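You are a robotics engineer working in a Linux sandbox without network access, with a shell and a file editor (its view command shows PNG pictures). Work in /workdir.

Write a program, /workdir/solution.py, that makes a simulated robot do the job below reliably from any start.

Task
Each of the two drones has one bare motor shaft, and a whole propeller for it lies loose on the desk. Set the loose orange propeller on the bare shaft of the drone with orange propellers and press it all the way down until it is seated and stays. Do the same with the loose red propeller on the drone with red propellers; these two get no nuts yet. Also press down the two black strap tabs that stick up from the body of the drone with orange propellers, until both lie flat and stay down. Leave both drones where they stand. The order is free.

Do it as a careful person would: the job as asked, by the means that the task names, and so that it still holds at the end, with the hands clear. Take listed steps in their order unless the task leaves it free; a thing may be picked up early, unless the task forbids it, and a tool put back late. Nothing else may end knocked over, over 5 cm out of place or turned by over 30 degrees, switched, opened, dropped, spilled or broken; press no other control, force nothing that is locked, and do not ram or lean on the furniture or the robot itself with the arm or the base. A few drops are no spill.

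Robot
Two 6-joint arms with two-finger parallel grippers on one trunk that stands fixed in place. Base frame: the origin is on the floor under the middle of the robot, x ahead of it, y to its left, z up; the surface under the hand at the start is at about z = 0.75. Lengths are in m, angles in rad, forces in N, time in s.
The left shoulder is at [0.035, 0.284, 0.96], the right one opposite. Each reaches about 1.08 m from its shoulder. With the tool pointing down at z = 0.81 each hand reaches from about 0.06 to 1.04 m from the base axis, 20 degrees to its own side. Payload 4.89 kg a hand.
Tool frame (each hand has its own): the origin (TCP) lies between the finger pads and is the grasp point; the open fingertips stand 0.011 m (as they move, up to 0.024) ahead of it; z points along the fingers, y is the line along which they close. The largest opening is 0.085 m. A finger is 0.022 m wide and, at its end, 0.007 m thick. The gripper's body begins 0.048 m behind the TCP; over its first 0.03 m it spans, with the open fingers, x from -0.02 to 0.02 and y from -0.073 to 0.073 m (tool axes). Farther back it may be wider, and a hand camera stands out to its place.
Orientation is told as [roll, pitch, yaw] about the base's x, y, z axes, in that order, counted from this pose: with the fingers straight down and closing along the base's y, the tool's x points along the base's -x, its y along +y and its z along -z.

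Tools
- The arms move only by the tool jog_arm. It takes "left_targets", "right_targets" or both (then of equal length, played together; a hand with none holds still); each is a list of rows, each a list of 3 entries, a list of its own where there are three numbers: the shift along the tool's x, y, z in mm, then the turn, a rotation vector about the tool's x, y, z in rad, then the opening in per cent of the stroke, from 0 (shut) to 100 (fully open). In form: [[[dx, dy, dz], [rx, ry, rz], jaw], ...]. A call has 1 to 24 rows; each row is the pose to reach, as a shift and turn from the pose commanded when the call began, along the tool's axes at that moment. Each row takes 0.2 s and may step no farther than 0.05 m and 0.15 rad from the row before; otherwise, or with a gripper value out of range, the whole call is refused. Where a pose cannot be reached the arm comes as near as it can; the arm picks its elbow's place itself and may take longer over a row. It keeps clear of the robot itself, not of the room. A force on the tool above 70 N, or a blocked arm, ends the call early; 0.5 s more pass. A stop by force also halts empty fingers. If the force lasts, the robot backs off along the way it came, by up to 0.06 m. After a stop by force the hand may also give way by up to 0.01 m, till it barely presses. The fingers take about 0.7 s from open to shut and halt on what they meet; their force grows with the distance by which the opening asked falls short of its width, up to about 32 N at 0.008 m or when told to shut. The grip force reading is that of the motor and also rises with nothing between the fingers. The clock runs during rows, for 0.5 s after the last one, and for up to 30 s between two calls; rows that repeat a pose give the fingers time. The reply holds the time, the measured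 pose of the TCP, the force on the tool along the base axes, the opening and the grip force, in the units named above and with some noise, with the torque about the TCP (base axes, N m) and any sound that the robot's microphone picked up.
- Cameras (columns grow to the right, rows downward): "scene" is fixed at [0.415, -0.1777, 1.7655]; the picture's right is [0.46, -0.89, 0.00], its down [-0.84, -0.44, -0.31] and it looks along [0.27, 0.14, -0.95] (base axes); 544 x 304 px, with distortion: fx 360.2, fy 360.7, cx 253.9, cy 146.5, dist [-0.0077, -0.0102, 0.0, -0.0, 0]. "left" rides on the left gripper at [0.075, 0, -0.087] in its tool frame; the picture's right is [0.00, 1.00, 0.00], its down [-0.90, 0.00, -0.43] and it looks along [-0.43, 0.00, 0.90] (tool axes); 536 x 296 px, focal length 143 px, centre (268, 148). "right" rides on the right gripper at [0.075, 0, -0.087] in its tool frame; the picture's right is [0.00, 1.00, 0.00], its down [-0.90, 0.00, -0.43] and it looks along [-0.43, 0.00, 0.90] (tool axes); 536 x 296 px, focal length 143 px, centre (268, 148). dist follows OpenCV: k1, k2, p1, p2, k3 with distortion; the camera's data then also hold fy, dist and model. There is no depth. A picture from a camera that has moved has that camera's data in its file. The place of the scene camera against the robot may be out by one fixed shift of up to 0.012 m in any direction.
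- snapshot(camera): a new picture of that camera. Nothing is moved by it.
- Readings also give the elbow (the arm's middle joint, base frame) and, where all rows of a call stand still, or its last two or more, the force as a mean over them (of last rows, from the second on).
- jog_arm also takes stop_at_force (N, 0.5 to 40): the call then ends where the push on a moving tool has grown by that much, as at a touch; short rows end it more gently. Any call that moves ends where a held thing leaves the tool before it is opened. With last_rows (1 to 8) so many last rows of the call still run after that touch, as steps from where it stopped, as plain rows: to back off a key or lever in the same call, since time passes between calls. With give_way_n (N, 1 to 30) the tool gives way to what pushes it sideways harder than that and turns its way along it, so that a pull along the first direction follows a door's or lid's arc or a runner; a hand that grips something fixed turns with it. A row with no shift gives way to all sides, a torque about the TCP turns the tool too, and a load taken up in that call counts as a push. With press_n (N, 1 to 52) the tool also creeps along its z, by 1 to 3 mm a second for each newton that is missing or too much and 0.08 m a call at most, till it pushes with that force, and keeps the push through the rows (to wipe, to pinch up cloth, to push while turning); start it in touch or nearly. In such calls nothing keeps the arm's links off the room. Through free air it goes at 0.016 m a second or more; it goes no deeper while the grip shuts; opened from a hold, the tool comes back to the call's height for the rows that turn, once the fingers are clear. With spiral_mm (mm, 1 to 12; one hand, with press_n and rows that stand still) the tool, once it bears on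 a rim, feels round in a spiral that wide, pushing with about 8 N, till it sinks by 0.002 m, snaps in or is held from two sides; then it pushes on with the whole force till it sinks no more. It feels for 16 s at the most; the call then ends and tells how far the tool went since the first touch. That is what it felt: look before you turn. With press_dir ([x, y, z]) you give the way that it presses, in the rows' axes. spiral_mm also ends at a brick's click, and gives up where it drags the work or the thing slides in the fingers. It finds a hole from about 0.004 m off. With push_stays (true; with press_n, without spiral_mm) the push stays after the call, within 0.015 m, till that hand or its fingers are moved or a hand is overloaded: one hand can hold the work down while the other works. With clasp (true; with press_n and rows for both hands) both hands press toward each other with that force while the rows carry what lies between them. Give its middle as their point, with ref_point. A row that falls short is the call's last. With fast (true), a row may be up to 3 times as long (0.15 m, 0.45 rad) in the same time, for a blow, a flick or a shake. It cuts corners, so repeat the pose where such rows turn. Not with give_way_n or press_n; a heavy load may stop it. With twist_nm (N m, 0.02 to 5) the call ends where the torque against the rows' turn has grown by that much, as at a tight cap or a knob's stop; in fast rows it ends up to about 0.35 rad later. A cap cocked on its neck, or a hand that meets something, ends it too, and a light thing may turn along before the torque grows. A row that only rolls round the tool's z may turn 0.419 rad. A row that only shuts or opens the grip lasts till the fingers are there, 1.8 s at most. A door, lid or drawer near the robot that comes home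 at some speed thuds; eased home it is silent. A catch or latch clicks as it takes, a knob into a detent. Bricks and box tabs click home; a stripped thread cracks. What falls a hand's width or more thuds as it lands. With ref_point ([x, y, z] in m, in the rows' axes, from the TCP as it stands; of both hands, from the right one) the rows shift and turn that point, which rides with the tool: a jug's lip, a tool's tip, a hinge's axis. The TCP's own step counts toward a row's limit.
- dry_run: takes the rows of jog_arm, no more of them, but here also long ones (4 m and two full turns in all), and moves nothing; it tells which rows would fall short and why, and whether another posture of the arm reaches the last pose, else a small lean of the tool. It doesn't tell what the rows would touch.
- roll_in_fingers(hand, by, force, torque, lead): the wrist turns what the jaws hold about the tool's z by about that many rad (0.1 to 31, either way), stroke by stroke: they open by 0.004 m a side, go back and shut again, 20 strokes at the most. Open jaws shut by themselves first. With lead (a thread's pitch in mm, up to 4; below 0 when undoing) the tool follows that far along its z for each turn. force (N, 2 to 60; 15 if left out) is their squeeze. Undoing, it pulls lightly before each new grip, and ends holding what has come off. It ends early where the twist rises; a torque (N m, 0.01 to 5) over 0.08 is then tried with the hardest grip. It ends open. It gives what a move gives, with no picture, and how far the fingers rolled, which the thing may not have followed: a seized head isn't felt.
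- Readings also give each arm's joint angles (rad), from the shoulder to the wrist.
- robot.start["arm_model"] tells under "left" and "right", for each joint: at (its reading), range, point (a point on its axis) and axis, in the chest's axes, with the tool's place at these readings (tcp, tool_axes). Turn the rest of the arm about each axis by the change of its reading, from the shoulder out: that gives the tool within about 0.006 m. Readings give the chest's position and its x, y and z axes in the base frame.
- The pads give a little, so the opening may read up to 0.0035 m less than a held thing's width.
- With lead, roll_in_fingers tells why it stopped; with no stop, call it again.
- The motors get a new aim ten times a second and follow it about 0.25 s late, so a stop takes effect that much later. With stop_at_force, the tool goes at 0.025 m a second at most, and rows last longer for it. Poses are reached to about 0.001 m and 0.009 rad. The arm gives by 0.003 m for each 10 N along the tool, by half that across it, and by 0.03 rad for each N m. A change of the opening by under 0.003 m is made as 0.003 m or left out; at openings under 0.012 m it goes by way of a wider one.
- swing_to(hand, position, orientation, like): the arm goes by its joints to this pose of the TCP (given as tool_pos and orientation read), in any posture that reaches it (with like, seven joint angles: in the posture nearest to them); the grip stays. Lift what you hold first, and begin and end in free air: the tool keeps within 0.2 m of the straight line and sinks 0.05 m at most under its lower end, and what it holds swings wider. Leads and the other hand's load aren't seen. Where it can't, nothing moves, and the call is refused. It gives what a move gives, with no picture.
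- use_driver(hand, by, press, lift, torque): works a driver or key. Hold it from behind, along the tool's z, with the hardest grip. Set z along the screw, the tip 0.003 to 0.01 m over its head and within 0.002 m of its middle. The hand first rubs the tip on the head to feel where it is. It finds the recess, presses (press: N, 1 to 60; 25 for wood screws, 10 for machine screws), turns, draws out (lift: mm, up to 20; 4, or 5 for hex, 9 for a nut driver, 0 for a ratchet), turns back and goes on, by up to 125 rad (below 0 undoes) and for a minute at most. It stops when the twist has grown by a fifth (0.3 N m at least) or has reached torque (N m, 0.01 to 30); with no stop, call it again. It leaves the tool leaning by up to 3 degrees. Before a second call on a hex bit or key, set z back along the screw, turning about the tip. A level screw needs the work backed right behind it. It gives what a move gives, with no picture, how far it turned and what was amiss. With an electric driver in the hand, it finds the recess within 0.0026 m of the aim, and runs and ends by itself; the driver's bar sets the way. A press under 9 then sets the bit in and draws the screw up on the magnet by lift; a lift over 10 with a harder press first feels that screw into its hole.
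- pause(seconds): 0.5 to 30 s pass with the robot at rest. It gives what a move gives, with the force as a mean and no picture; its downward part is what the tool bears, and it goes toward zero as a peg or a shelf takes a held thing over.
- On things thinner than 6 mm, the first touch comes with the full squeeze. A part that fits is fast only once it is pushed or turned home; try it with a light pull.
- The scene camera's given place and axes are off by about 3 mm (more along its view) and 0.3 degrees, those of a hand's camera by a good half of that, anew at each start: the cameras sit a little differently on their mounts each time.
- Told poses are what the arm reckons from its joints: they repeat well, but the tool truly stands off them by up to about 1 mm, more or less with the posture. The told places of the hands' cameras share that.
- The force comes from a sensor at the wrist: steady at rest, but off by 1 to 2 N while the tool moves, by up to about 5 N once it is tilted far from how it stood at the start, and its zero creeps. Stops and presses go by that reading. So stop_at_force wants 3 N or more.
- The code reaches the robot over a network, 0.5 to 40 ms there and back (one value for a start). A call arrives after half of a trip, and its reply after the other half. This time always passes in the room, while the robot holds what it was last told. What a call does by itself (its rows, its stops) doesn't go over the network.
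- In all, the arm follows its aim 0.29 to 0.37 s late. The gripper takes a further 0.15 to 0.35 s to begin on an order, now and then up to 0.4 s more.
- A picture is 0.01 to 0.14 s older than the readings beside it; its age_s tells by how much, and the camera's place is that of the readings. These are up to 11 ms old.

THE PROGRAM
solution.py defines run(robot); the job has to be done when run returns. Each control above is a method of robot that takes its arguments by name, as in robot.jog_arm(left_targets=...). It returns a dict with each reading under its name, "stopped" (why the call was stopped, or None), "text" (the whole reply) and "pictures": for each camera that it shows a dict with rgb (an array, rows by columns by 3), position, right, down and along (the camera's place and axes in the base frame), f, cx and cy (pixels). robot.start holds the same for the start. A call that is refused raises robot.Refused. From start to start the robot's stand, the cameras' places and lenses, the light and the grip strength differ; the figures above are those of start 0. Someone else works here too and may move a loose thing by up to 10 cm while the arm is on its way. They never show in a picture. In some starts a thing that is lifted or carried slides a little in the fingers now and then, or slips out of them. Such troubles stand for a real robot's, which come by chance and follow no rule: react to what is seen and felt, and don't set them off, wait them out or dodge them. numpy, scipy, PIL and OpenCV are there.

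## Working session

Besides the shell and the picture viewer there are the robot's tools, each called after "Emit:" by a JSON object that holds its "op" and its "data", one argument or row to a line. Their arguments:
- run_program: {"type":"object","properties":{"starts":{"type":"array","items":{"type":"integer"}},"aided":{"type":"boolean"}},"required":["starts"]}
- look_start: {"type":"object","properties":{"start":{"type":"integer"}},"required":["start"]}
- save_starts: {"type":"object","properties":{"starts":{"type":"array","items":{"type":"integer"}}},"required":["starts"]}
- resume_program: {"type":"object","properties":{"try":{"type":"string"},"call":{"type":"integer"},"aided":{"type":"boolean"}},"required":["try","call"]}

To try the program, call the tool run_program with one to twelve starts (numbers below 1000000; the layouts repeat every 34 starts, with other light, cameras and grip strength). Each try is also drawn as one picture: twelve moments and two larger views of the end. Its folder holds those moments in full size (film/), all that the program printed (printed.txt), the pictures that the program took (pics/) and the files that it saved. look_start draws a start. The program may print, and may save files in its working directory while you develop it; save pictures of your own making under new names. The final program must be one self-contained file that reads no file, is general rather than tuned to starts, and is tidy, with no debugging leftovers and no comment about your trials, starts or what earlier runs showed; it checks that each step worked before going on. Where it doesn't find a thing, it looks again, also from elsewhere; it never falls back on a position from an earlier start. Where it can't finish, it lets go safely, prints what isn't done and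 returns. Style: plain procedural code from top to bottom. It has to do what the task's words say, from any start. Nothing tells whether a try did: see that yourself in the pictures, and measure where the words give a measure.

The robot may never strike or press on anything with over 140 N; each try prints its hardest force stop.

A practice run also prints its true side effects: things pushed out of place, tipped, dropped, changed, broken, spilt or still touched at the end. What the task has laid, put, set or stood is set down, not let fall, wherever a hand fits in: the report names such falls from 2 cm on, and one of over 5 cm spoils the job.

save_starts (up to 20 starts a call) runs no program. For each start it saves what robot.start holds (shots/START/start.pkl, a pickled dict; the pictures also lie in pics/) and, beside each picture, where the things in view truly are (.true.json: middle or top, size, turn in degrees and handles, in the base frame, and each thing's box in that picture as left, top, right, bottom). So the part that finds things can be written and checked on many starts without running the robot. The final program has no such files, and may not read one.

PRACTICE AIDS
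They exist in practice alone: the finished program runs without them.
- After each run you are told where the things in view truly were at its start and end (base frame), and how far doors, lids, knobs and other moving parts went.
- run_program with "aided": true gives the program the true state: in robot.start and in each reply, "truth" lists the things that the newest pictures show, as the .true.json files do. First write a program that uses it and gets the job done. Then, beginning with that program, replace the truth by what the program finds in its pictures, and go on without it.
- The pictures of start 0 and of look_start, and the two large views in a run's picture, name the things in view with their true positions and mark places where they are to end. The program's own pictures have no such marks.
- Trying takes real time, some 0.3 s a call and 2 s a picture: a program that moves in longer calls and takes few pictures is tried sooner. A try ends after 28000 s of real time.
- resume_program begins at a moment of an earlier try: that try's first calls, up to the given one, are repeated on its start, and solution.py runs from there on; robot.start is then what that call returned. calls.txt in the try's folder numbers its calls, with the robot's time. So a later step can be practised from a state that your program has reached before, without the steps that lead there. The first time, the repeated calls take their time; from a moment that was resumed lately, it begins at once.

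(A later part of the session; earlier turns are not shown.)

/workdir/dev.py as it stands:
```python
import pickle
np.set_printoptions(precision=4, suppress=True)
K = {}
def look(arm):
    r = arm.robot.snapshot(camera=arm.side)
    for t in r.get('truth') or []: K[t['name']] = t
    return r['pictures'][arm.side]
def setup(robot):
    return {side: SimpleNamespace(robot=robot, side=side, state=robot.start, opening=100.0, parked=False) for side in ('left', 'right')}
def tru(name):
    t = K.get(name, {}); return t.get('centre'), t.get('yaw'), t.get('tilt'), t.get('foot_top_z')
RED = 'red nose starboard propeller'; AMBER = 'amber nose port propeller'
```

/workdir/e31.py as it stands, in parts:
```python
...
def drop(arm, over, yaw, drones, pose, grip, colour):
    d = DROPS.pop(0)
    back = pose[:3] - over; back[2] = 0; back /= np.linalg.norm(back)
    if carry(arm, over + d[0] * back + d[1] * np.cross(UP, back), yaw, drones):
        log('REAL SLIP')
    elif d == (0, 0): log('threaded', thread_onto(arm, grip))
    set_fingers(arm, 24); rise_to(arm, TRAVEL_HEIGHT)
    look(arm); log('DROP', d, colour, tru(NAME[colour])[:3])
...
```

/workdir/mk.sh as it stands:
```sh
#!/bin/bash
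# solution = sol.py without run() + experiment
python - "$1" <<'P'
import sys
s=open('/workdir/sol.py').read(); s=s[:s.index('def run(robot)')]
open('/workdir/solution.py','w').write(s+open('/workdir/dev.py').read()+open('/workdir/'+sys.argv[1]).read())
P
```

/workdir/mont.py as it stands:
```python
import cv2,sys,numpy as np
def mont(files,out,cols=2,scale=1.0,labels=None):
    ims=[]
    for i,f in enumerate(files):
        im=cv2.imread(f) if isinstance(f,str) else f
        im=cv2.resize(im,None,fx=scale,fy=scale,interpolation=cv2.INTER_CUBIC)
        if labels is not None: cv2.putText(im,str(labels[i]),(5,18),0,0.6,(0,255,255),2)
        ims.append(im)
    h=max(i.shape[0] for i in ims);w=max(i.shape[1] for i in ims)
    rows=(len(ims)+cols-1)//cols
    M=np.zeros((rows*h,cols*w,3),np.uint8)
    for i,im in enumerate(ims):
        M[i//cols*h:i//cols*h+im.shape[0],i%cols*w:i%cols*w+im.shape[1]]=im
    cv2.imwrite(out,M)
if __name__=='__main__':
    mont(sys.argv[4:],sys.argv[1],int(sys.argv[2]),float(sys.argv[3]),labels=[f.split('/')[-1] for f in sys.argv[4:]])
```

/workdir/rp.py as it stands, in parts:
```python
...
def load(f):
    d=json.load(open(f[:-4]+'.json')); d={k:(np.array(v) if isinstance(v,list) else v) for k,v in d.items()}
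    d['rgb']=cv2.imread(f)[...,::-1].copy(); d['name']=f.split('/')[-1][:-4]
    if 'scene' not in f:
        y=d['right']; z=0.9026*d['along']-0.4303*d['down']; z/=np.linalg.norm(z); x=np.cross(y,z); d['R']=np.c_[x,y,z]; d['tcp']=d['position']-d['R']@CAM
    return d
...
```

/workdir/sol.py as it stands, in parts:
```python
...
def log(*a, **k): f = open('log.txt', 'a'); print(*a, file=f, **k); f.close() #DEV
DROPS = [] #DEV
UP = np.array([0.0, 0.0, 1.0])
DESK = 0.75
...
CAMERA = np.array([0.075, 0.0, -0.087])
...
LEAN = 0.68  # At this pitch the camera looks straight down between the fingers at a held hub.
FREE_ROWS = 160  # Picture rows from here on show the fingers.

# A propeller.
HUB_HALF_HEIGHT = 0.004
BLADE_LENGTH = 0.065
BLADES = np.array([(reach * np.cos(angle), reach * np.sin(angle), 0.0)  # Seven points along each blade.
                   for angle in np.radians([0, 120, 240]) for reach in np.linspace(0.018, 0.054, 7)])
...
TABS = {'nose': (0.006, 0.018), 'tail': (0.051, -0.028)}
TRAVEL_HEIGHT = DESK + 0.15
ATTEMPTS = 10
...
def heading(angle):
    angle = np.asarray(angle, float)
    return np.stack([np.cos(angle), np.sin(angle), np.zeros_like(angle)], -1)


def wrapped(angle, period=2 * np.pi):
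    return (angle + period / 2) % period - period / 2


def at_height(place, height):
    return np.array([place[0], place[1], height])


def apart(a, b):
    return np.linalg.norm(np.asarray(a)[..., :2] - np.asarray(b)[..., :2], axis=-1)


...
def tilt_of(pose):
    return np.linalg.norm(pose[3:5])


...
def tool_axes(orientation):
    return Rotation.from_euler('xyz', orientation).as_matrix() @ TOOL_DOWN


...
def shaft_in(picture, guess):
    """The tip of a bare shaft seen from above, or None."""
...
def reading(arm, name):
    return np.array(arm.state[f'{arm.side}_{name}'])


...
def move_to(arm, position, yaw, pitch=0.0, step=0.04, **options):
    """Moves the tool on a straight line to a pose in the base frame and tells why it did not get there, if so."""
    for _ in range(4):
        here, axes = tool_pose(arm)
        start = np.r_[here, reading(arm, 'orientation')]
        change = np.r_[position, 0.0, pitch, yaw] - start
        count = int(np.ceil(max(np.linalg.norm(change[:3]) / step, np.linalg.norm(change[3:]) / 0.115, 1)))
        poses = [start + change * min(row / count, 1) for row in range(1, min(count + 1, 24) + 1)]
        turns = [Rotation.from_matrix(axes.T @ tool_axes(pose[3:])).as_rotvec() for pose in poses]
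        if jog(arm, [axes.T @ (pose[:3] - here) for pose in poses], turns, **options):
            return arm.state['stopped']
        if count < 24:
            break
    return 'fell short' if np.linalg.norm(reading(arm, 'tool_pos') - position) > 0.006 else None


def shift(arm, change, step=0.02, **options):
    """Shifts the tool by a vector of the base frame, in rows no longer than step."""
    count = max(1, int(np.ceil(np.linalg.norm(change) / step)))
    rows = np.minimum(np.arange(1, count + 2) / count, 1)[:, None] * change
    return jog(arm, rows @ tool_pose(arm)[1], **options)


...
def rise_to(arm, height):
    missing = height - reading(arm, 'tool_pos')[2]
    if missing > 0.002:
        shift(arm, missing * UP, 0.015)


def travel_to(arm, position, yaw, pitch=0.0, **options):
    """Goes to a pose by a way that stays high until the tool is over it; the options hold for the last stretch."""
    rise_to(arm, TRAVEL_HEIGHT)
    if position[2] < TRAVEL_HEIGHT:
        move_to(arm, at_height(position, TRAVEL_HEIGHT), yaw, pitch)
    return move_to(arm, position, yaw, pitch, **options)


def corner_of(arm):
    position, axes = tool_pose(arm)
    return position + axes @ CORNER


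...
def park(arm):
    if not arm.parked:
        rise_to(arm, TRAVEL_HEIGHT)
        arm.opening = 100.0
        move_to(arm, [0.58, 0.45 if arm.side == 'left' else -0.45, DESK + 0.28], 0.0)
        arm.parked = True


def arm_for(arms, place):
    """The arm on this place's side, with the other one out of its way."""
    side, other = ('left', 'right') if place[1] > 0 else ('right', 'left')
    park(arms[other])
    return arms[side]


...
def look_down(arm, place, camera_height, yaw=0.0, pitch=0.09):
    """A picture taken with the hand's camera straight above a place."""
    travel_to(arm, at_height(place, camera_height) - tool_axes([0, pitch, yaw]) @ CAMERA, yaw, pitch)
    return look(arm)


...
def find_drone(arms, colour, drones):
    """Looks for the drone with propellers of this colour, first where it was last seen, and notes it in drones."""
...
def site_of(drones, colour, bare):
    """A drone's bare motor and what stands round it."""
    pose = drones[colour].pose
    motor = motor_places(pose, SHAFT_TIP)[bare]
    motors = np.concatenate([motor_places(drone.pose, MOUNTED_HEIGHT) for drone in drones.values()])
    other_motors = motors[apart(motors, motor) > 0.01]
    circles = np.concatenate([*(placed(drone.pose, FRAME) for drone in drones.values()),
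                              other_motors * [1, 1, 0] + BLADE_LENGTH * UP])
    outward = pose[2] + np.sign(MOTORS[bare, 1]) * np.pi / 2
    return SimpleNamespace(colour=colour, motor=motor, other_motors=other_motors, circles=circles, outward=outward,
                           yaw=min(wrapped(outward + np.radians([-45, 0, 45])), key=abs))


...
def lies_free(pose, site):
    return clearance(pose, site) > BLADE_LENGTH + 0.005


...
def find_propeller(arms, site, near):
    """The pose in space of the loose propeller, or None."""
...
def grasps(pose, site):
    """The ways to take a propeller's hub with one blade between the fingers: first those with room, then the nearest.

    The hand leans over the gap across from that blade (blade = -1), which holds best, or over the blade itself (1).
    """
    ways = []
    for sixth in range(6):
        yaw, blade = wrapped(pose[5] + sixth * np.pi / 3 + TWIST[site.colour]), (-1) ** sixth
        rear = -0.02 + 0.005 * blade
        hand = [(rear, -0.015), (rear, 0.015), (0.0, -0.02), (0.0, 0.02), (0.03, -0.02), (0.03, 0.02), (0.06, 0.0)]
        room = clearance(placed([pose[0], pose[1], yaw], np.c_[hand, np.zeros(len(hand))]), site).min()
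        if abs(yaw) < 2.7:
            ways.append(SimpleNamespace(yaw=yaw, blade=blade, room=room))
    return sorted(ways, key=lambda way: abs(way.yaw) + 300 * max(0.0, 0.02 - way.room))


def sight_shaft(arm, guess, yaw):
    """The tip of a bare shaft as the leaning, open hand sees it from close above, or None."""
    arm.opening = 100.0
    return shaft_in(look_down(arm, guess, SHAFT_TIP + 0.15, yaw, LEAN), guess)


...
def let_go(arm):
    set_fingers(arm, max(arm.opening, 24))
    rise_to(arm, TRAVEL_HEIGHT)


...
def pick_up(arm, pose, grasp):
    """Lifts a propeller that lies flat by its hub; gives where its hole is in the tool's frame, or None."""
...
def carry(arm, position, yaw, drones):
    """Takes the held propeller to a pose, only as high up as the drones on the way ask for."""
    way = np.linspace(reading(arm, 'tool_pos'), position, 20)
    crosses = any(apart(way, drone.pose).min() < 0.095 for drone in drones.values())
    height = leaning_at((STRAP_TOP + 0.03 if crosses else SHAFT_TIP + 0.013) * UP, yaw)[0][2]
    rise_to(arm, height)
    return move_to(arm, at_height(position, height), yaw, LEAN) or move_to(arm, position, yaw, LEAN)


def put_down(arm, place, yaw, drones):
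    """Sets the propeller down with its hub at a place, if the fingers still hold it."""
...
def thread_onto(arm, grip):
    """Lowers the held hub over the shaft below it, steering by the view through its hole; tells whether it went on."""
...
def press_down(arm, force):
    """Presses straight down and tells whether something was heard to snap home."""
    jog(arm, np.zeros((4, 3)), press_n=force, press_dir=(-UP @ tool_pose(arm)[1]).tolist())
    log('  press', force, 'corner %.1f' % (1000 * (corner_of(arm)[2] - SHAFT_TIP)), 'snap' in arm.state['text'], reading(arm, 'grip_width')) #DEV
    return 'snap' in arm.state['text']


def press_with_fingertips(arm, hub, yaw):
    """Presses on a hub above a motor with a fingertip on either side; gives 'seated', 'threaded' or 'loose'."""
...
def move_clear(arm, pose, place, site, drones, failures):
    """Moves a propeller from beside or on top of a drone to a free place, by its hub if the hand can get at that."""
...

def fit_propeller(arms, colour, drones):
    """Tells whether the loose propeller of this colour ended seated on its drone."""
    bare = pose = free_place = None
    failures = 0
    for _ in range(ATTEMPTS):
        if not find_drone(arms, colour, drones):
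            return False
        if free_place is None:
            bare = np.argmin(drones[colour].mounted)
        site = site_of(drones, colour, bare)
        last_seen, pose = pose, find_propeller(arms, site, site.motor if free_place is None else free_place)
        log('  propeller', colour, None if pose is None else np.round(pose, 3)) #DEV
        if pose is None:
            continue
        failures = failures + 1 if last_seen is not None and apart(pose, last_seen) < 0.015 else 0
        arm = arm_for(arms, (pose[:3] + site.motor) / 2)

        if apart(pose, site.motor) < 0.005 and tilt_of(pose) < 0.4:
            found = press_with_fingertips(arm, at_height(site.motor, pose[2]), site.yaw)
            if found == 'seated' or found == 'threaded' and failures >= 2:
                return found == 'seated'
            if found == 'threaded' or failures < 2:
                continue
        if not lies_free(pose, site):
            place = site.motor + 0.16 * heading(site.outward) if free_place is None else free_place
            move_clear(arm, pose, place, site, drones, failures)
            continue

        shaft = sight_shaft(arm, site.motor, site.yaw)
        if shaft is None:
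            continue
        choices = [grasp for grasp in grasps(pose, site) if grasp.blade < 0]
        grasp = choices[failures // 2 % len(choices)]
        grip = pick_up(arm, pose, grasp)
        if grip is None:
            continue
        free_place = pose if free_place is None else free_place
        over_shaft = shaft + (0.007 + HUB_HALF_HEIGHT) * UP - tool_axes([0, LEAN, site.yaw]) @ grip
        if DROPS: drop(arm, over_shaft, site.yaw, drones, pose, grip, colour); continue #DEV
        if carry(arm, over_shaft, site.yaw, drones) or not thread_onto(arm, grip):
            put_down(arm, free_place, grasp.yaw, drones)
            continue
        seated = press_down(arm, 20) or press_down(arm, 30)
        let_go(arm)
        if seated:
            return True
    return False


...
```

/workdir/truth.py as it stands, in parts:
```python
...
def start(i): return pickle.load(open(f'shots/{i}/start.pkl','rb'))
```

```bash
cd /workdir && python mont.py view/a.png 2 1.4 runs/041_start16/pics/{188,190,192}_left.png runs/041_start16/pics/196_right.png; for i in 188 190 192; do python -c "
import json;d=json.load(open('runs/041_start16/pics/${i}_left.json'));print({k:d[k] for k in d if k in('position','along','age_s')})"; done
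```

```text
{'position': [0.782, 0.1147, 1.0308], 'along': [-0.0266, -0.0138, -0.9995], 'age_s': 0.027}
{'position': [0.7817, 0.1122, 1.0312], 'along': [-0.0115, -0.0062, -0.9999], 'age_s': 0.025}
{'position': [0.7813, 0.1097, 1.0315], 'along': [0.0074, -0.0045, -1.0], 'age_s': 0.023}
```

View /workdir/view/a.png

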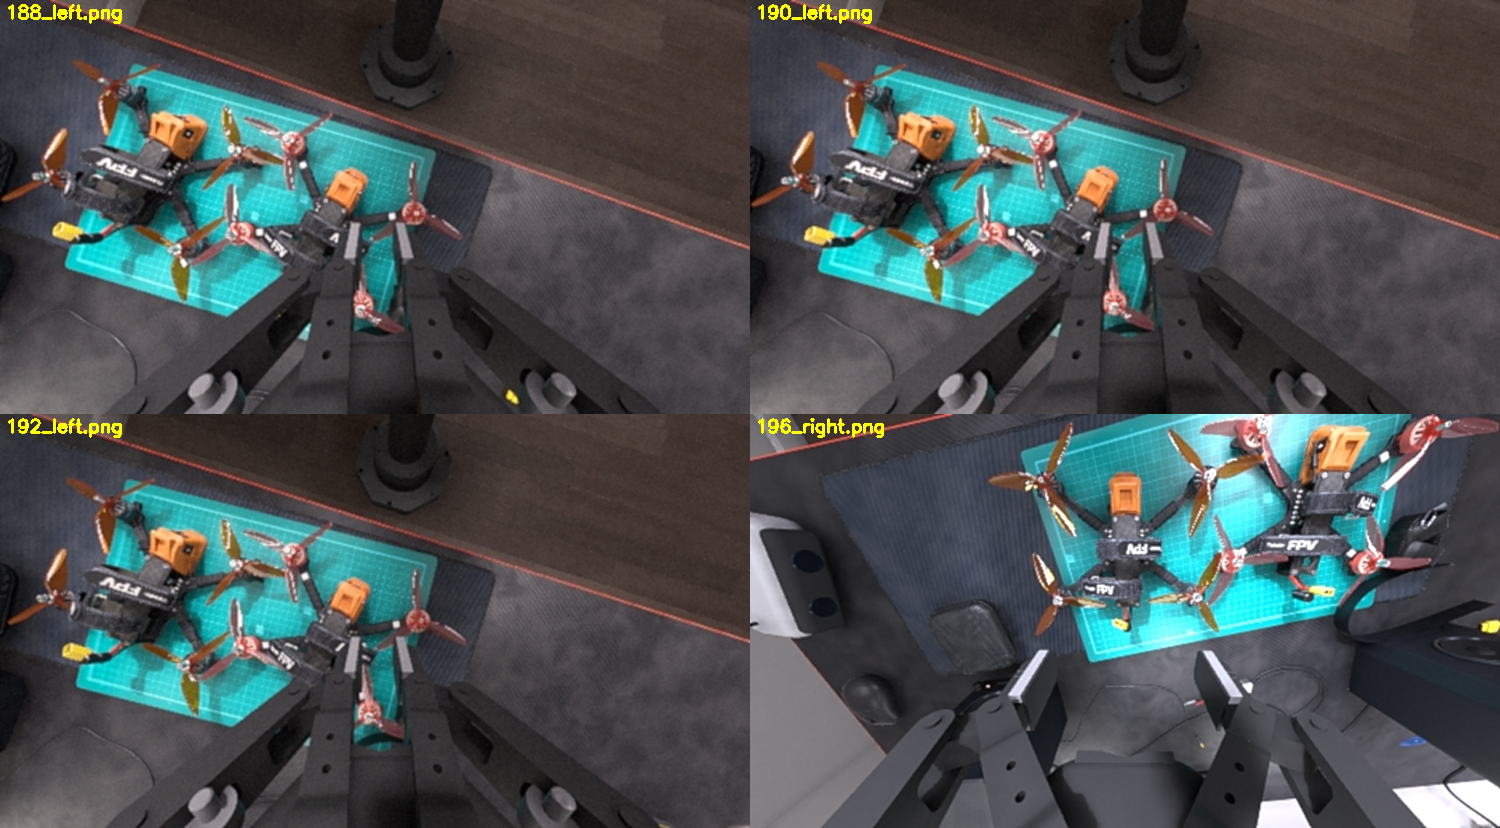

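```bash
cd /workdir && cat > e33.py <<'E'
def run(robot):
    arms = setup(robot); arm = arms['left']; arm.opening = 24.0
    print(reading(arm, 'tool_pos'), reading(arm, 'orientation'), reading(arm, 'joint angles'))
    pose = np.array([0.82, 0.0597, -0.1745])
    for k in range(2):
        target = at_height(pose, DESK + 0.30) - tool_axes([0, 0.09, pose[2]]) @ CAMERA
        print(target, move_to(arm, target, pose[2], 0.09))
        print(arm.state['text'][:700])
    for j in robot.start.get('arm_model', {}).get('left', {}).items(): print(str(j)[:900])
E
./mk.sh e33.py
```

```text
(no output)
```

Emit:
{"op": "resume_program", "data": {
  "try": "041_start16",
  "call": 156,
  "aided": true
}}

```text
start 16: the program ran to its end; ended at 240 s after 2 calls; force stops 0; side effects: none; picture: runs/042_start16/film.png
truly, at the start (base frame, m): amber drone nose port motor middle [0.745, -0.255, 0.776], turned to -0.0 degrees (shut 0.0, open 360.0); red drone nose starboard motor middle [0.765, 0.159, 0.776], turned to 0.0 degrees (shut 0.0, open 360.0); amber drone nose strap tab middle [0.839, -0.125, 0.808], turned to 70.0 degrees (shut 0.0, open 70.0); amber drone tail strap tab middle [0.864, -0.251, 0.817], turned to 70.0 degrees (shut 0.0, open 70.0); red drone nose strap tab middle [0.827, 0.097, 0.796], turned to -0.0 degrees (shut 0.0, open 70.0); amber nose port propeller middle [0.75, -0.446, 0.757], turned -90.0 degrees; red drone nose battery strap middle [0.822, 0.072, 0.79], slid to -0.0 (shut -0.003, open 0.003); red nose starboard propeller middle [0.763, 0.321, 0.754], turned -90.0 degrees; red-propeller drone middle [0.817, 0.059, 0.777], turned -99.0 degrees; red nose port propeller middle [0.74, -0.031, 0.786], turned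 -89.0 degrees; tied strap bundle middle [0.881, 0.196, 0.77], turned -88.0 degrees; red tail starboard propeller middle [0.894, 0.149, 0.786], turned -90.0 degrees; red drone nose port motor middle [0.736, -0.019, 0.775], turned to 0.3 degrees (shut 0.0, open 360.0); red drone tail battery strap middle [0.861, 0.04, 0.792], slid to -0.0 (shut -0.003, open 0.003); red drone tail starboard motor middle [0.897, 0.137, 0.776], turned to -0.3 degrees (shut 0.0, open 360.0); red drone tail strap tab middle [0.857, 0.015, 0.797], turned to -0.0 degrees (shut 0.0, open 70.0)
truly, at the end (base frame, m): amber drone nose port motor middle [0.746, -0.256, 0.774], turned to -1.9 degrees (shut 0.0, open 360.0); red drone nose starboard motor middle [0.767, 0.159, 0.776], turned to 2.9 degrees (shut 0.0, open 360.0); amber drone nose strap tab middle [0.832, -0.156, 0.811], turned to -0.0 degrees (shut 0.0, open 70.0); amber drone tail strap tab middle [0.868, -0.217, 0.812], turned to -0.0 degrees (shut 0.0, open 70.0); red drone nose strap tab middle [0.827, 0.097, 0.796], turned to -0.0 degrees (shut 0.0, open 70.0); red drone nose battery strap middle [0.823, 0.072, 0.79], slid to -0.0 (shut -0.003, open 0.003); red nose starboard propeller middle [0.766, 0.148, 0.786], turned -53.0 degrees; red drone tail battery strap middle [0.861, 0.039, 0.792], slid to -0.0 (shut -0.003, open 0.003); red tail starboard propeller middle [0.895, 0.148, 0.786], turned -90.0 degrees; red-propeller drone middle [0.817, 0.059, 0.777], turned -100.0 degrees; red drone tail strap tab middle [0.857, 0.014, 0.797], turned to -0.0 degrees (shut 0.0, open 70.0); red drone tail starboard motor middle [0.898, 0.136, 0.776], turned to 0.6 degrees (shut 0.0, open 360.0); red drone power socket middle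 [0.915, 0.048, 0.807], turned to 8.0 degrees (shut -15.0, open 45.0); red drone power wires middle [0.904, 0.042, 0.788], turned to -0.0 degrees (shut -10.0, open 10.0); tied strap bundle middle [0.881, 0.197, 0.77], turned -88.0 degrees; red nose port propeller middle [0.739, -0.03, 0.786], turned -87.0 degrees
truly, parts that move: amber drone nose port motor turns from 0 (shut) to 360 (open) degrees: -0 at the start, -1.9 to -0 on the way, -1.9 at the end; red drone nose starboard motor turns from 0 (shut) to 360 (open) degrees: 0 at the start, 0 to 2.9 on the way, 2.9 at the end; amber drone nose strap tab turns from 0 (shut) to 70 (open) degrees: 70 at the start, -0 to 70 on the way, -0 at the end; amber drone tail strap tab turns from 0 (shut) to 70 (open) degrees: 70 at the start, -0 to 70 on the way, -0 at the end; red drone nose strap tab turns from 0 (shut) to 70 (open) degrees: -0 at the start, -0 to -0 on the way, -0 at the end; red drone nose battery strap slides from -3 (shut) to 3 (open) mm: -0 at the start, -0 to -0 on the way, -0 at the end; red drone nose port motor turns from 0 (shut) to 360 (open) degrees: 0.3 at the start, 0.3 to 0.3 on the way, 0.3 at the end; red drone tail battery strap slides from -3 (shut) to 3 (open) mm: -0 at the start, -0 to -0 on the way, -0 at the end
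[0.7703 0.1623 0.8996] [-0.002  0.681  0.616] [0.042 1.035 0.    0.625 1.093 1.175 0.541]
[0.8859 0.0481 0.9566] fell short
clock: 239.2
left_tool_pos: [0.8067, 0.124, 0.9184]
left_orientation: [-0.002, 0.478, 0.349]
left_force: [-0.5, 1.0, 0.2]
left_ft_torque: [-0.13, -0.07, 0.05]
left_grip_width: 0.0199
left_grip_force: 0.0
left_joint angles: [0.143, 1.278, 0.0, 0.058, 0.908, 1.351, 0.443]
left_elbow: [0.4622, 0.3551, 1.0828]
left hand out of reach, approached as far as the arm can: row 4 (row 4: joint 3 at its end (1 is at the shoulder); short by 0.021 m and 0.105 rad)
right_tool_pos: [0.5805, -0.45, 1.0308]
right_orientation: [-0.007, 0.0, 0.004]
right_force: [-0.2, -0.6, 0.2]
right_ft_torque: [0.08, -0.02, 0.01]
right_grip_width: 0.0853
right_grip_force: 0.0
right_joint angles: [-0.314, 0.066, 0.0, 1.794, 1.
[0.8859 0.0481 0.9566] fell short
clock: 240.1
left_tool_pos: [0.8081, 0.1222, 0.9186]
left_orientation: [-0.003, 0.464, 0.332]
left_force: [-0.3, 0.7, 0.0]
left_ft_torque: [-0.11, -0.03, 0.04]
left_grip_width: 0.0199
left_grip_force: 0.1
left_joint angles: [0.148, 1.293, 0.0, 0.021, 0.899, 1.36, 0.436]
left_elbow: [0.4627, 0.3529, 1.0761]
left hand out of reach, approached as far as the arm can: row 1 (row 1: joint 3 at its end (1 is at the shoulder); short by 0.017 m and 0.087 rad)
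right_tool_pos: [0.5808, -0.4495, 1.0308]
right_orientation: [-0.008, 0.0, 0.004]
right_force: [-0.1, -0.4, 0.4]
right_ft_torque: [0.07, -0.01, 0.0]
right_grip_width: 0.0853
right_grip_force: 0.0
right_joint angles: [-0.312, 0.066, 0.0, 1.792, 1
('at', [0.13648, 0.36844, 0.0, 1.45316, 1.82177, 1.56975, 0.13875])
('range', [[-2.96706, 2.96706], [-1.65806, 1.95477], [0.0, 0.0], [0.03491, 2.86234], [-1.15192, 4.76475], [-2.96706, 2.96706], [-3.05433, 3.05433]])
('point', [[0.06, 0.42, 0.0], [0.0412, 0.2833, 0.0], [0.0412, 0.2833, 0.0], [0.2107, 0.3922, 0.3965], [0.5869, 0.3406, 0.2992], [0.5696, 0.2147, 0.2992], [0.6687, 0.201, 0.1992]])
('axis', [[0.0, 0.0, -1.0], [0.1361, 0.9907, 0.0], [0.0, 0.0, 0.0], [0.1361, 0.9907, 0.0], [-0.1361, -0.9907, 0.0], [0.9907, -0.1361, 0.0002], [-0.0001, 0.001, 1.0]])
('slides', [False, False, False, False, False, False, False])
('tcp', [0.6687, 0.2009, 0.0572])
('tool_axes', [[-1.0, -0.0022, -0.0001], [-0.0022, 1.0, -0.001], [0.0001, -0.001, -1.0]])
```

```bash
cd /workdir && python - <<'P'
s=open('sol.py').read()
def rep(a,b,new):
    global s
    i=s.index(a); j=s.index(b,i) if b else len(s)
    s=s[:i]+new+s[j:]
def sub(a,b):
    global s
    assert s.count(a)==1,(a,s.count(a)); s=s.replace(a,b)

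rep('def travel_to','def corner_of','''def cross_to(arm, position, yaw, pitch):
    """Moves through free air; a turn that would leave the arm's reach on the way is made nearer to the trunk."""
    stopped = move_to(arm, position, yaw, pitch)
    if stopped == 'fell short' and np.linalg.norm(reading(arm, 'orientation') - [0.0, pitch, yaw]) > 0.1:
        nearer = reading(arm, 'tool_pos') - [0.1, 0.0, 0.0]
        log('  detour', nearer, position, yaw) #DEV
        stopped = move_to(arm, nearer, yaw, pitch) or move_to(arm, position, yaw, pitch)
    return stopped


def travel_to(arm, position, yaw, pitch=0.0, **options):
    """Goes to a pose by a way that stays high until the tool is over it; the options hold for the way down."""
    rise_to(arm, TRAVEL_HEIGHT)
    stopped = cross_to(arm, at_height(position, max(position[2], TRAVEL_HEIGHT)), yaw, pitch)
    return move_to(arm, position, yaw, pitch, **options) if position[2] < TRAVEL_HEIGHT else stopped


def strain(place, yaw):
    """How awkward it is for the leaning hand to work at a place: its turn, and far more any lack of reach."""
    wrist = at_height(place, 0.0) + 0.165 * heading(yaw)
    return abs(yaw) + 300 * max(0.0, apart(wrist, ARM_FOOT * [1, np.sign(place[1])]) - WRIST_REACH)


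''')
sub("""FREE_ROWS = 160  # Picture rows from here on show the fingers.
""","""FREE_ROWS = 160  # Picture rows from here on show the fingers.

# The left arm, in the base frame.
ARM_FOOT = np.array([0.06, 0.42])
WRIST_REACH = 0.885
""")
sub("""    travel_to(arm, at_height(place, camera_height) - tool_axes""","""    arm.opening = 100.0
    travel_to(arm, at_height(place, camera_height) - tool_axes""")
sub("""    arm.opening = 100.0
    return shaft_in(""","""    return shaft_in(""")
sub("""    rise_to(arm, TRAVEL_HEIGHT)
    arm.opening = 100.0


def press_tabs""","""    rise_to(arm, TRAVEL_HEIGHT)


def press_tabs""")
sub("""    return SimpleNamespace(colour=colour, motor=motor, other_motors=other_motors, circles=circles, outward=outward,
                           yaw=min(wrapped(outward + np.radians([-45, 0, 45])), key=abs))""",
"""    yaw = min(wrapped(outward + np.radians([-45, 0, 45])), key=lambda angle: strain(motor, angle))
    return SimpleNamespace(colour=colour, motor=motor, other_motors=other_motors, circles=circles, outward=outward, yaw=yaw)""")
sub("key=lambda way: abs(way.yaw) + 300","key=lambda way: strain(pose, way.yaw) + 300")
sub("return move_to(arm, at_height(position, height), yaw, LEAN) or","return cross_to(arm, at_height(position, height), yaw, LEAN) or")

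rep('def fit_propeller',None,'''def fit_propeller(arms, colour, drones):
    """Tells whether the loose propeller of this colour was heard to snap home and is then seen on its motor."""
    bare = pose = free_place = None
    failures, snapped = 0, False
    for _ in range(ATTEMPTS):
        drone = find_drone(arms, colour, drones)
        if not drone:
            return False
        if snapped and drone.mounted[bare] > 0.35:
            return True
        if free_place is None:
            bare = np.argmin(drone.mounted)
        site = site_of(drones, colour, bare)
        last_seen, pose = pose, find_propeller(arms, site, site.motor if free_place is None else free_place)
        log('  propeller', colour, None if pose is None else np.round(pose, 3)) #DEV
        if pose is None:
            continue
        failures = failures + 1 if last_seen is not None and apart(pose, last_seen) < 0.015 else 0
        arm = arm_for(arms, (pose[:3] + site.motor) / 2)

        # A propeller that was left on its shaft only needs the press, and is never pulled at.
        if apart(pose, site.motor) < 0.005 and tilt_of(pose) < 0.4:
            found = press_with_fingertips(arm, at_height(site.motor, pose[2]), site.yaw)
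            if found == 'threaded' and (snapped or failures >= 2):
                return snapped
            snapped = snapped or found == 'seated'
            if found != 'loose' or snapped or failures < 2:
                continue
        snapped = False
        if not lies_free(pose, site):
            place = site.motor + 0.16 * heading(site.outward) if free_place is None else free_place
            move_clear(arm, pose, place, site, drones, failures)
            continue

        shaft = sight_shaft(arm, site.motor, site.yaw)
        if shaft is None:
            continue
        choices = [grasp for grasp in grasps(pose, site) if grasp.blade < 0]
        grasp = choices[failures // 2 % len(choices)]
        grip = pick_up(arm, pose, grasp)
        if grip is None:
            continue
        free_place = pose if free_place is None else free_place
        over_shaft = shaft + (0.007 + HUB_HALF_HEIGHT) * UP - tool_axes([0, LEAN, site.yaw]) @ grip
        if DROPS: drop(arm, over_shaft, site.yaw, drones, pose, grip, colour); continue #DEV
        if carry(arm, over_shaft, site.yaw, drones) or not thread_onto(arm, grip):
            put_down(arm, free_place, grasp.yaw, drones)
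            continue
        snapped = press_down(arm, 20) or press_down(arm, 30)
        let_go(arm)
    return False


# ---------------------------------------------------------------- the job

def run(robot):
    arms = {side: SimpleNamespace(robot=robot, side=side, state=robot.start, opening=100.0, parked=False)
            for side in ('left', 'right')}
    drones, seated = {}, {'orange': False, 'red': False}
    try:
        find_drone(arms, 'red', drones)
        press_tabs(arms, drones)
        for colour in seated:
            seated[colour] = fit_propeller(arms, colour, drones)
        press_tabs(arms, drones)
    except robot.Refused as refusal:
        print('A move was refused:', refusal)
        for arm in arms.values():
            if arm.opening < 20:
                shift(arm, (DESK - corner_of(arm)[2]) * UP, 0.015, stop_at_force=3)
            let_go(arm)
    for arm in arms.values():
        park(arm)

    missing = [f'the {colour} propeller is not seated' for colour in seated if not seated[colour]]
    missing += [f'the {name} tab is not seen lying flat' for name in (drones['orange'].raised if 'orange' in drones else TABS)]
    print('Not done: ' + ', '.join(missing) if missing else 'Both propellers are seated and both tabs lie flat.')
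''')
sub('''    for _ in range(4):
        drone = find_drone(arms, 'orange', drones)
        if not drone or not drone.raised:
            return
''','''    for presses_left in (3, 2, 1, 0):
        drone = find_drone(arms, 'orange', drones)
        if not (drone and drone.raised and presses_left):
            return
''')
open('sol.py','w').write(s)
P
./mk.sh e31.py; cat > lg.sh <<'E'
#!/bin/bash
for d in runs/$1_start*; do echo "== $d"; grep -v -E "tab |drone \[|    hand|  shaft|floor|candid|  hole|  held|  propeller|pressed|  probe" $d/log.txt | cut -c1-120; done
E
```

```text
(no output)
```

Emit:
{"op": "run_program", "data": {
  "starts": [0,1],
  "aided": true
}}

```text
start 0: the program ran to its end; ended at 1119 s after 688 calls; force stops 0; side effects: none; picture: runs/043_start0/film.png
truly, at the start (base frame, m): amber drone nose port motor middle [0.745, -0.255, 0.776], turned to -0.0 degrees (shut 0.0, open 360.0); red drone nose starboard motor middle [0.765, 0.159, 0.776], turned to 0.0 degrees (shut 0.0, open 360.0); amber drone nose strap tab middle [0.839, -0.125, 0.808], turned to 70.0 degrees (shut 0.0, open 70.0); amber drone tail strap tab middle [0.864, -0.251, 0.817], turned to 70.0 degrees (shut 0.0, open 70.0); amber nose port propeller middle [0.75, -0.446, 0.757], turned -90.0 degrees; drone video goggles middle [0.793, -0.642, 0.801], turned -20.0 degrees; red drone nose strap tab middle [0.827, 0.097, 0.796], turned to -0.0 degrees (shut 0.0, open 70.0); red nose port propeller middle [0.74, -0.031, 0.786], turned -89.0 degrees; red drone nose battery strap middle [0.822, 0.072, 0.79], slid to -0.0 (shut -0.003, open 0.003); red drone nose port motor middle [0.736, -0.019, 0.775], turned to 0.3 degrees (shut 0.0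, open 360.0); red nose starboard propeller middle [0.763, 0.321, 0.754], turned -90.0 degrees; red-propeller drone middle [0.817, 0.059, 0.777], turned -99.0 degrees; padded pouch middle [0.92, -0.427, 0.77]; amber tail port propeller middle [0.868, -0.271, 0.788], turned -90.0 degrees; amber drone tail port motor middle [0.877, -0.278, 0.776], turned to -0.0 degrees (shut 0.0, open 360.0); red drone tail battery strap middle [0.861, 0.04, 0.792], slid to -0.0 (shut -0.003, open 0.003)
truly, at the end (base frame, m): amber drone nose port motor middle [0.725, -0.237, 0.776], turned to -33.8 degrees (shut 0.0, open 360.0); red drone nose starboard motor middle [0.759, 0.156, 0.776], turned to 7.2 degrees (shut 0.0, open 360.0); amber drone nose strap tab middle [0.842, -0.126, 0.808], turned to 70.0 degrees (shut 0.0, open 70.0); amber drone tail strap tab middle [0.845, -0.255, 0.817], turned to 70.0 degrees (shut 0.0, open 70.0); amber nose port propeller middle [0.718, -0.251, 0.788], turned -117.0 degrees; drone video goggles middle [0.793, -0.642, 0.801], turned -20.0 degrees; amber tail port propeller middle [0.844, -0.275, 0.788], turned -100.0 degrees; amber drone tail port motor middle [0.852, -0.284, 0.776], turned to -0.0 degrees (shut 0.0, open 360.0); red nose starboard propeller middle [0.76, 0.145, 0.786], turned -49.0 degrees; padded pouch middle [0.92, -0.427, 0.77]; amber drone nose battery strap middle [0.824, -0.179, 0.797], slid to -0.0 (shut -0.003, open 0.003); amber drone tail battery strap middle [0.863, -0.203, 0.797], slid to 0.0013 (shut -0.003, open 0.003); amber-propeller drone middle [0.819, -0.174, 0.777], turned -109.0 degrees
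truly, parts that move: amber drone nose port motor turns from 0 (shut) to 360 (open) degrees: -0 at the start, -33.8 to -0 on the way, -33.8 at the end; red drone nose starboard motor turns from 0 (shut) to 360 (open) degrees: 0 at the start, -3.8 to 7.2 on the way, 7.2 at the end; amber drone nose strap tab turns from 0 (shut) to 70 (open) degrees: 70 at the start, 70 to 70 on the way, 70 at the end; amber drone tail strap tab turns from 0 (shut) to 70 (open) degrees: 70 at the start, 69.8 to 70 on the way, 70 at the end; red drone nose strap tab turns from 0 (shut) to 70 (open) degrees: -0 at the start, -0 to -0 on the way, -0 at the end; red drone nose battery strap slides from -3 (shut) to 3 (open) mm: -0 at the start, -0.1 to -0 on the way, -0.1 at the end; red drone nose port motor turns from 0 (shut) to 360 (open) degrees: 0.3 at the start, -1.7 to 0.3 on the way, -1.4 at the end; amber drone tail port motor turns from 0 (shut) to 360 (open) degrees: -0 at the start, -0 to -0 on the way, -0 at the end
orange True 0
red True 0

start 1: the program ran to its end; ended at 995 s after 548 calls; force stops 0; side effects: none; picture: runs/043_start1/film.png
truly, at the start (base frame, m): amber drone nose port motor middle [0.695, -0.155, 0.776], turned to -0.0 degrees (shut 0.0, open 360.0); red drone nose starboard motor middle [0.715, 0.259, 0.776], turned to 0.0 degrees (shut 0.0, open 360.0); amber drone nose strap tab middle [0.789, -0.025, 0.808], turned to 70.0 degrees (shut 0.0, open 70.0); amber drone tail strap tab middle [0.814, -0.151, 0.817], turned to 70.0 degrees (shut 0.0, open 70.0); amber nose port propeller middle [0.7, -0.346, 0.757], turned -90.0 degrees; red nose port propeller middle [0.69, 0.069, 0.786], turned -89.0 degrees; red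 drone nose port motor middle [0.686, 0.081, 0.775], turned to 0.3 degrees (shut 0.0, open 360.0); red drone nose strap tab middle [0.777, 0.197, 0.796], turned to -0.0 degrees (shut 0.0, open 70.0); red drone nose battery strap middle [0.772, 0.172, 0.79], slid to -0.0 (shut -0.003, open 0.003); red-propeller drone middle [0.767, 0.159, 0.777], turned -99.0 degrees; amber nose starboard propeller middle [0.727, 0.038, 0.788], turned -90.0 degrees; amber drone nose starboard motor middle [0.723, 0.026, 0.776], turned to -0.1 degrees (shut 0.0, open 360.0); amber tail port propeller middle [0.818, -0.171, 0.788], turned -90.0 degrees; amber drone nose battery strap middle [0.781, -0.08, 0.797], slid to -0.0 (shut -0.003, open 0.003); red drone tail strap tab middle [0.807, 0.115, 0.797], turned to -0.0 degrees (shut 0.0, open 70.0); red drone tail battery strap middle [0.812, 0.14, 0.792], slid to -0.0 (shut -0.003, open 0.003)
truly, at the end (base frame, m): amber drone nose port motor middle [0.684, -0.143, 0.776], turned to -14.9 degrees (shut 0.0, open 360.0); red drone nose starboard motor middle [0.698, 0.243, 0.773], turned to -0.9 degrees (shut 0.0, open 360.0); amber drone nose strap tab middle [0.791, -0.023, 0.808], turned to 70.0 degrees (shut 0.0, open 70.0); amber drone tail strap tab middle [0.803, -0.151, 0.817], turned to 70.0 degrees (shut 0.0, open 70.0); drone video goggles middle [0.743, -0.542, 0.801], turned -20.0 degrees; red nose starboard propeller middle [0.698, 0.232, 0.783], turned -46.0 degrees; tied strap bundle middle [0.83, 0.297, 0.77], turned -88.0 degrees; red drone nose strap tab middle [0.762, 0.186, 0.796], turned to -0.0 degrees (shut 0.0, open 70.0); amber nose port propeller middle [0.674, -0.131, 0.788], turned 130.0 degrees;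 padded pouch middle [0.87, -0.327, 0.77]; red tail starboard propeller middle [0.827, 0.242, 0.787], turned -87.0 degrees; red drone nose battery strap middle [0.759, 0.161, 0.791], slid to -0.0002 (shut -0.003, open 0.003); red drone tail starboard motor middle [0.831, 0.23, 0.778], turned to -0.5 degrees (shut 0.0, open 360.0); yellow battery plug middle [0.899, 0.474, 0.754], turned -180.0 degrees; yellow battery black lead middle [0.893, 0.548, 0.758]; yellow battery red lead middle [0.901, 0.549, 0.762]
truly, parts that move: amber drone nose port motor turns from 0 (shut) to 360 (open) degrees: -0 at the start, -14.9 to -0 on the way, -14.9 at the end; red drone nose starboard motor turns from 0 (shut) to 360 (open) degrees: 0 at the start, -3.7 to 0.9 on the way, -0.9 at the end; amber drone nose strap tab turns from 0 (shut) to 70 (open) degrees: 70 at the start, 70 to 70 on the way, 70 at the end; amber drone tail strap tab turns from 0 (shut) to 70 (open) degrees: 70 at the start, 70 to 70 on the way, 70 at the end; red drone nose port motor turns from 0 (shut) to 360 (open) degrees: 0.3 at the start, 0.3 to 18.7 on the way, 18.7 at the end; red drone nose strap tab turns from 0 (shut) to 70 (open) degrees: -0 at the start, -0 to -0 on the way, -0 at the end; red drone nose battery strap slides from -3 (shut) to 3 (open) mm: -0 at the start, -0.2 to -0 on the way, -0.2 at the end; amber drone nose starboard motor turns from 0 (shut) to 360 (open) degrees: -0.1 at the start, -1.4 to 2.5 on the way, -1.4 at the end
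orange True 0
red True 0
```

```bash
cd /workdir && ./lg.sh 043
```

```text
== runs/043_start0
DROP (0.026, -0.003) orange ([0.737, -0.3, 0.758], -93.0, 3)
  tilted [ 0.739 -0.289  0.761] 7 0.84 3
  by hub -1.89 1 0.004 0.0135 19.2 [1.4 1.3 0.2]
DROP (0.023, -0.003) orange ([0.738, -0.306, 0.758], -93.0, 3)
  tilted [ 0.74  -0.294  0.76 ] 6 0.86 3
  by hub failed 0.2 1 0.003 0.7805150438970687 stopped in row 3 (right hand): the force on the to
  tilted [ 0.74  -0.293  0.76 ] 5 0.86 3
  by hub failed -1.89 1 0.007 0.7836151559578436 
  tilted [ 0.74  -0.293  0.76 ] 2 0.86 3
  by hub failed 0.19 1 0.003 0.7847150065434272 
  tilted [ 0.74  -0.294  0.76 ] 5 0.86 3
  blade [ 0.737 -0.341  0.756] taken 0.7796 0.0075 [-0.1 -0.7  5.4] 15.5
  set down [ 0.7362 -0.3414  0.7984] 0.0063  the held thing left
  tilted [ 0.739 -0.293  0.759] 4 0.85 3
  by hub failed -1.78 1 0.009 0.7831281192998657 
  tilted [ 0.739 -0.293  0.76 ] 6 0.85 3
  by hub failed 0.31 1 0.003 0.7755701332072993 stopped in row 6 (right hand): the force on the to
  tilted [ 0.738 -0.293  0.762] 4 0.85 3
  by hub failed -1.78 1 0.009 0.7855955852523049 
  tilted [ 0.739 -0.293  0.76 ] 5 0.85 3
  blade [ 0.741 -0.34   0.756] taken 0.7799 0.0075 [-1.1 -0.6  6.8] 15.2
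  set down [ 0.753  -0.4834  0.7879] 0.0012 : the force on the t
  DRONE MOVED [-0.005  0.    -0.182]
DROP (0.006, 0.0) orange ([0.728, -0.273, 0.773], -128.0, 43)
  tilted [ 0.738 -0.264  0.778] 44 0.74 3
  blade [ 0.71  -0.3    0.763] taken 0.7791 0.0015 [ 1.3 -1.   1.7] 24.4
  set down [ 0.7228 -0.4718  0.7789] 0.0015 : the force on the t
DROP (0.001, 0.0005) orange ([0.721, -0.253, 0.789], -127.0, 51)
  tilted [ 0.731 -0.246  0.796] 52 0.69 3
  blade [ 0.708 -0.275  0.766] taken 0.7786 0.0015 [ 1.1 -0.1  2.4] 24.7
  set down [ 0.7278 -0.4649  0.777 ] 0.0015 : the force on the t
  DRONE MOVED [ 0.     0.001 -0.056]
  press 20 corner -17.4 True 0.0132
DROP (0.03, -0.01) red ([0.775, 0.178, 0.759], -59.0, 7)
  detour [0.7099 0.1492 0.9165] [0.8837 0.0463 0.9566] -0.19328292519943302
  tilted [0.775 0.191 0.758] 11 0.79 3
  blade [0.786 0.237 0.748] taken 0.7787 0.0069 [0.2 1.6 5.9] 11.3
  set down [0.7829 0.3731 0.7848] 0.0072  the force on the to
  detour [0.7699 0.0888 0.9479] [0.8835 0.0475 0.9566] -0.18578292519943296
DROP (0.028, 0.007) red ([0.751, 0.179, 0.775], -62.0, 35)
  detour [0.7137 0.1273 0.925 ] [0.8831 0.0472 0.9566] -0.1782829251994329
  tilted [0.751 0.188 0.775] 34 0.64 3
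  blade [0.765 0.231 0.759] taken 0.7762 0.0132 [0.3 0.1 0.8] 18.0
  set down [0.7848 0.3701 0.7741] 0.0132 
  detour [0.7701 0.0888 0.9483] [0.8832 0.0475 0.9566] -0.17453292519943298
DROP (0.01, -0.004) red ([0.775, 0.175, 0.759], -68.0, 7)
  detour [0.7082 0.1297 0.919 ] [0.8828 0.0477 0.9566] -0.1670329251994329
  tilted [0.777 0.187 0.758] 7 0.8 3
  blade [0.794 0.232 0.753] taken 0.779 0.0069 [-0.4  1.6  6.3] 18.3
  set down [0.7959 0.2321 0.7855] 0.0027 the force on the too
  detour [0.7665 0.0786 0.9455] [0.8833 0.0473 0.9566] -0.1782829251994329
  tilted [0.772 0.186 0.758] 13 0.75 3
  by hub 1.37 1 0.003 0.0135 18.4 [ 1.7 -0.3  2.1]
  detour [0.7481 0.1376 0.9376] [0.8833 0.0473 0.9566] -0.17453292519943298
DROP (0.001, 0.0005) red ([0.765, 0.154, 0.805], -46.0, 45)
  detour [0.7059 0.124  0.9182] [0.8839 0.0465 0.9566] -0.18953292519943288
  tilted [0.764 0.164 0.797] 49 0.69 3
  blade [0.77  0.194 0.761] taken 0.776 0.0015 [0.7 0.4 2.1] 25.0
  set down [0.7728 0.259  0.8138] 0.0 the held thing left 
  detour [0.7657 0.0783 0.9479] [0.8828 0.0475 0.9566] -0.1670329251994329
  DRONE MOVED [-0.001  0.002  0.054]
  tilted [0.745 0.212 0.755] 18 0.79 3
  by hub 0.38 -1 0.021 0.0135 17.1 [ 1.  -0.1 -0.8]
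  detour [0.7349 0.1738 0.931 ] [0.8822 0.0529 0.9566] -0.11351646259971648
  press 20 corner -18.8 True 0.0135
  detour [0.7112 0.1133 0.9235] [0.8826 0.0518 0.9566] -0.12101646259971655
== runs/043_start1
  STOP stopped in row 4 (right hand): the held thing left the tool; the commanded pose is now the measured one [ 0.7043 
DROP (0.032, -0.008) orange ([0.705, -0.352, 0.757], -94.0, 0)
DROP (0.027, 0.018) orange ([0.709, -0.196, 0.767], -92.0, 26)
  tilted [ 0.707 -0.182  0.773] 28 0.73 3
  STOP stopped in row 2 (right hand): the held thing left the tool; the commanded pose is now the measured one [ 0.7057 
  blade [ 0.705 -0.229  0.764] taken 0.7788 0.0015 [-0.4  0.3  0.5] 23.0
  set down [ 0.6973 -0.3788  0.7785] 0.0015 : the force on the t
DROP (-0.002, 0.002) orange ([0.698, -0.166, 0.805], -92.0, 42)
  tilted [ 0.696 -0.153  0.8  ] 47 0.69 3
  blade [ 0.695 -0.197  0.819] taken 0.8316 0.0028 [ 2.3 -2.4  6.5] 25.6
  set down [ 0.6998 -0.3755  0.832 ] 0.0015 : the force on the t
  DRONE MOVED [-0.003  0.002 -0.121]
DROP (0.001, 0.0005) orange ([0.676, -0.162, 0.783], -137.0, 51)
  tilted [ 0.686 -0.153  0.787] 51 0.66 3
  blade [ 0.653 -0.185  0.773] taken 0.7804 0.0012 [0.2 0.5 0.4] 22.9
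  set down [ 0.6676 -0.3635  0.7767] 0.0012 : the force on the t
  STOP stopped in row 13 (right hand): the held thing left the tool; the commanded pose is now the measured one [ 0.6861
  tilted [ 0.687 -0.216  0.758] 4 0.83 3
  by hub -1.24 1 0.04 0.0133 16.1 [-0.2 -0.3  2.9]
  press 20 corner -16.1 True 0.0136
DROP (0.032, -0.01) red ([0.724, 0.28, 0.757], -64.0, 3)
  tilted [0.725 0.291 0.757] 3 0.78 3
  by hub 1.53 1 0.004 0.0136 17.5 [ 1.3 -3.2  5.2]
DROP (0.02, -0.014) red ([0.718, 0.279, 0.758], -68.0, 3)
  tilted [0.722 0.29  0.754] 5 0.77 3
  by hub 1.47 1 0.006 0.0136 16.0 [ 2.1 -3.1  2.4]
DROP (-0.006, 0.007) red ([0.691, 0.234, 0.764], -49.0, 11)
  tilted [0.69  0.247 0.764] 25 0.53 3
  tilted [0.687 0.244 0.766] 16 0.48 3
  tilted [0.692 0.245 0.765] 25 0.55 3
  STOP stopped in row 2 (left hand): the held thing left the tool; the commanded pose is now the measured one [0.6925 0.
  blade [0.693 0.289 0.784] taken 0.7916 0.0 [ 0.5 -1.   0.7] 25.0
  set down [0.7203 0.4718 0.7743] 0.0 
  tilted [0.705 0.242 0.773] 29 0.55 3
  blade [0.668 0.22  0.753] taken 0.7817 0.0081 [-1.4 -0.6  8.5] 15.8
  set down [0.6675 0.2204 0.7899] 0.0056 the force on the too
  DRONE MOVED [ 0.004 -0.007 -0.054]
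  tilted [0.704 0.236 0.769] 16 0.59 3
  blade [0.707 0.284 0.778] taken 0.7861 0.0096 [ 0.  -0.4  1. ] 20.0
  set down [0.707  0.2837 0.8006] 0.0012 the held thing left 
  tilted [0.683 0.229 0.758] 2 0.66 3
  by hub -2.58 1 0.02 0.0136 17.4 [ 1.4 -0.4  0.3]
DROP (0.001, 0.0005) red ([0.727, 0.247, 0.805], -47.0, 45)
  tilted [0.726 0.258 0.796] 44 0.64 3
  blade [0.73  0.293 0.763] taken 0.7768 0.0012 [ 0.4 -1.1  0.5] 23.6
  set down [0.7303 0.2935 0.8059] 0.0 the held thing left 
  DRONE MOVED [-0.013 -0.002  0.087]
  tilted [0.722 0.255 0.77 ] 40 0.65 3
  blade [0.734 0.298 0.754] taken 0.7788 0.0019 [ 1.7 -0.8  4.3] 24.7
  set down [0.7318 0.4712 0.7762] 0.0012  the force on the to
  press 20 corner -17.8 True 0.0136
```

```bash
cd /workdir && grep -n -E "  hole|by hub|floor" runs/043_start0/log.txt | sed -n 5,40p | cut -c1-110; python - <<'P'
import json,glob
for f in sorted(glob.glob('runs/043_start0/pics/*right.json'))[:70]:
    d=json.load(open(f)); p=d['position']
    if p[2]<0.92 and abs(p[1]+0.293)<0.03: print(f[-14:],p,d['along'])
P
```

```text
25:  hole [ 736.4 -284.1  756.5] [0.3 0.7] 0.38 0.93
26:  floor 0.7525150438970687
27:  by hub -1.89 1 0.004 0.0135 19.2 [1.4 1.3 0.2]
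34:  hole [ 752.7 -433.4  756. ] [-2.   0.5] 0.29 0.84
35:  hole [ 753.  -433.3  756.6] [0.3 0.1] 0.33 0.85
36:  floor 0.7526151559578436
45:  hole [ 740.7 -292.4  760.1] [0.8 1.1] 0.11 0.92
46:  hole [ 743.  -292.3  784.5] [2.3 0.2] 0.08 0.82
47:  floor 0.7805150438970687
48:  by hub failed 0.2 1 0.003 0.7805150438970687 stopped in row 3 (right hand): the force on the to
55:  hole [ 736.9 -303.5  760.2] [ -3.  -10.1] 0.1 0.43
56:  by hub failed -1.89 1 0.007 0.7836151559578436 
63:  hole [ 741.  -292.5  760. ] [1.5 0.6] 0.06 0.9
64:  by hub failed 0.19 1 0.003 0.7847150065434272 
79:  hole [ 736.4 -290.   759.2] [-2.3  2.6] 0.07 0.86
80:  by hub failed -1.78 1 0.009 0.7831281192998657 
87:  hole [ 739.4 -291.3  760.3] [0.5 1.6] 0.11 0.91
88:  hole [ 741.2 -291.2  779.6] [1.8 0.2] 0.1 0.85
89:  floor 0.7755701332072993
90:  by hub failed 0.31 1 0.003 0.7755701332072993 stopped in row 6 (right hand): the force on the to
97:  hole [ 746.3 -298.6  761.7] [ 8. -6.] 0.07 0.25
98:  by hub failed -1.78 1 0.009 0.7855955852523049 
114:  hole [ 727.5 -436.2  756. ] [0.2 0.6] 0.31 0.87
115:  hole [ 727.5 -436.   756.6] [0.1 0.2] 0.31 0.88
116:  floor 0.7526348909929063
133:  hole [ 734.6 -427.5  756. ] [-1.8  0.3] 0.31 0.85
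134:  hole [ 734.7 -427.6  756.6] [ 0.2 -0.1] 0.35 0.84
135:  floor 0.7526150065434272
153:  hole [ 738.  -428.2  756. ] [-0.9  0.4] 0.32 0.86
154:  hole [ 737.9 -428.5  756.5] [-0.  -0.3] 0.37 0.85
155:  floor 0.7525021830754807
180:  floor 0.7488413435310716
199:  floor 0.7489281192998657
218:  hole [777.8 320.8 756. ] [-0.6 -1.1] 0.37 0.94
219:  hole [778.2 321.2 753. ] [0.4 0.4] 0.18 0.93
220:  floor 0.7489893969004139
066_right.json [0.7312, -0.3013, 0.8943] [0.0746, 0.2202, -0.9726]
212_right.json [0.7542, -0.2887, 0.9172] [-0.213, -0.0698, -0.9746]
```

```bash
cd /workdir && ls runs/043_start0/pics/*.png | wc -l; python - <<'P'
import cv2
from mont import mont
ims=[cv2.imread(f'runs/043_start0/pics/{n}_right.png')[50:230,178:358] for n in ('066','212')]
mont(ims,'view/a.png',2,4)
P
```

```text
225
```

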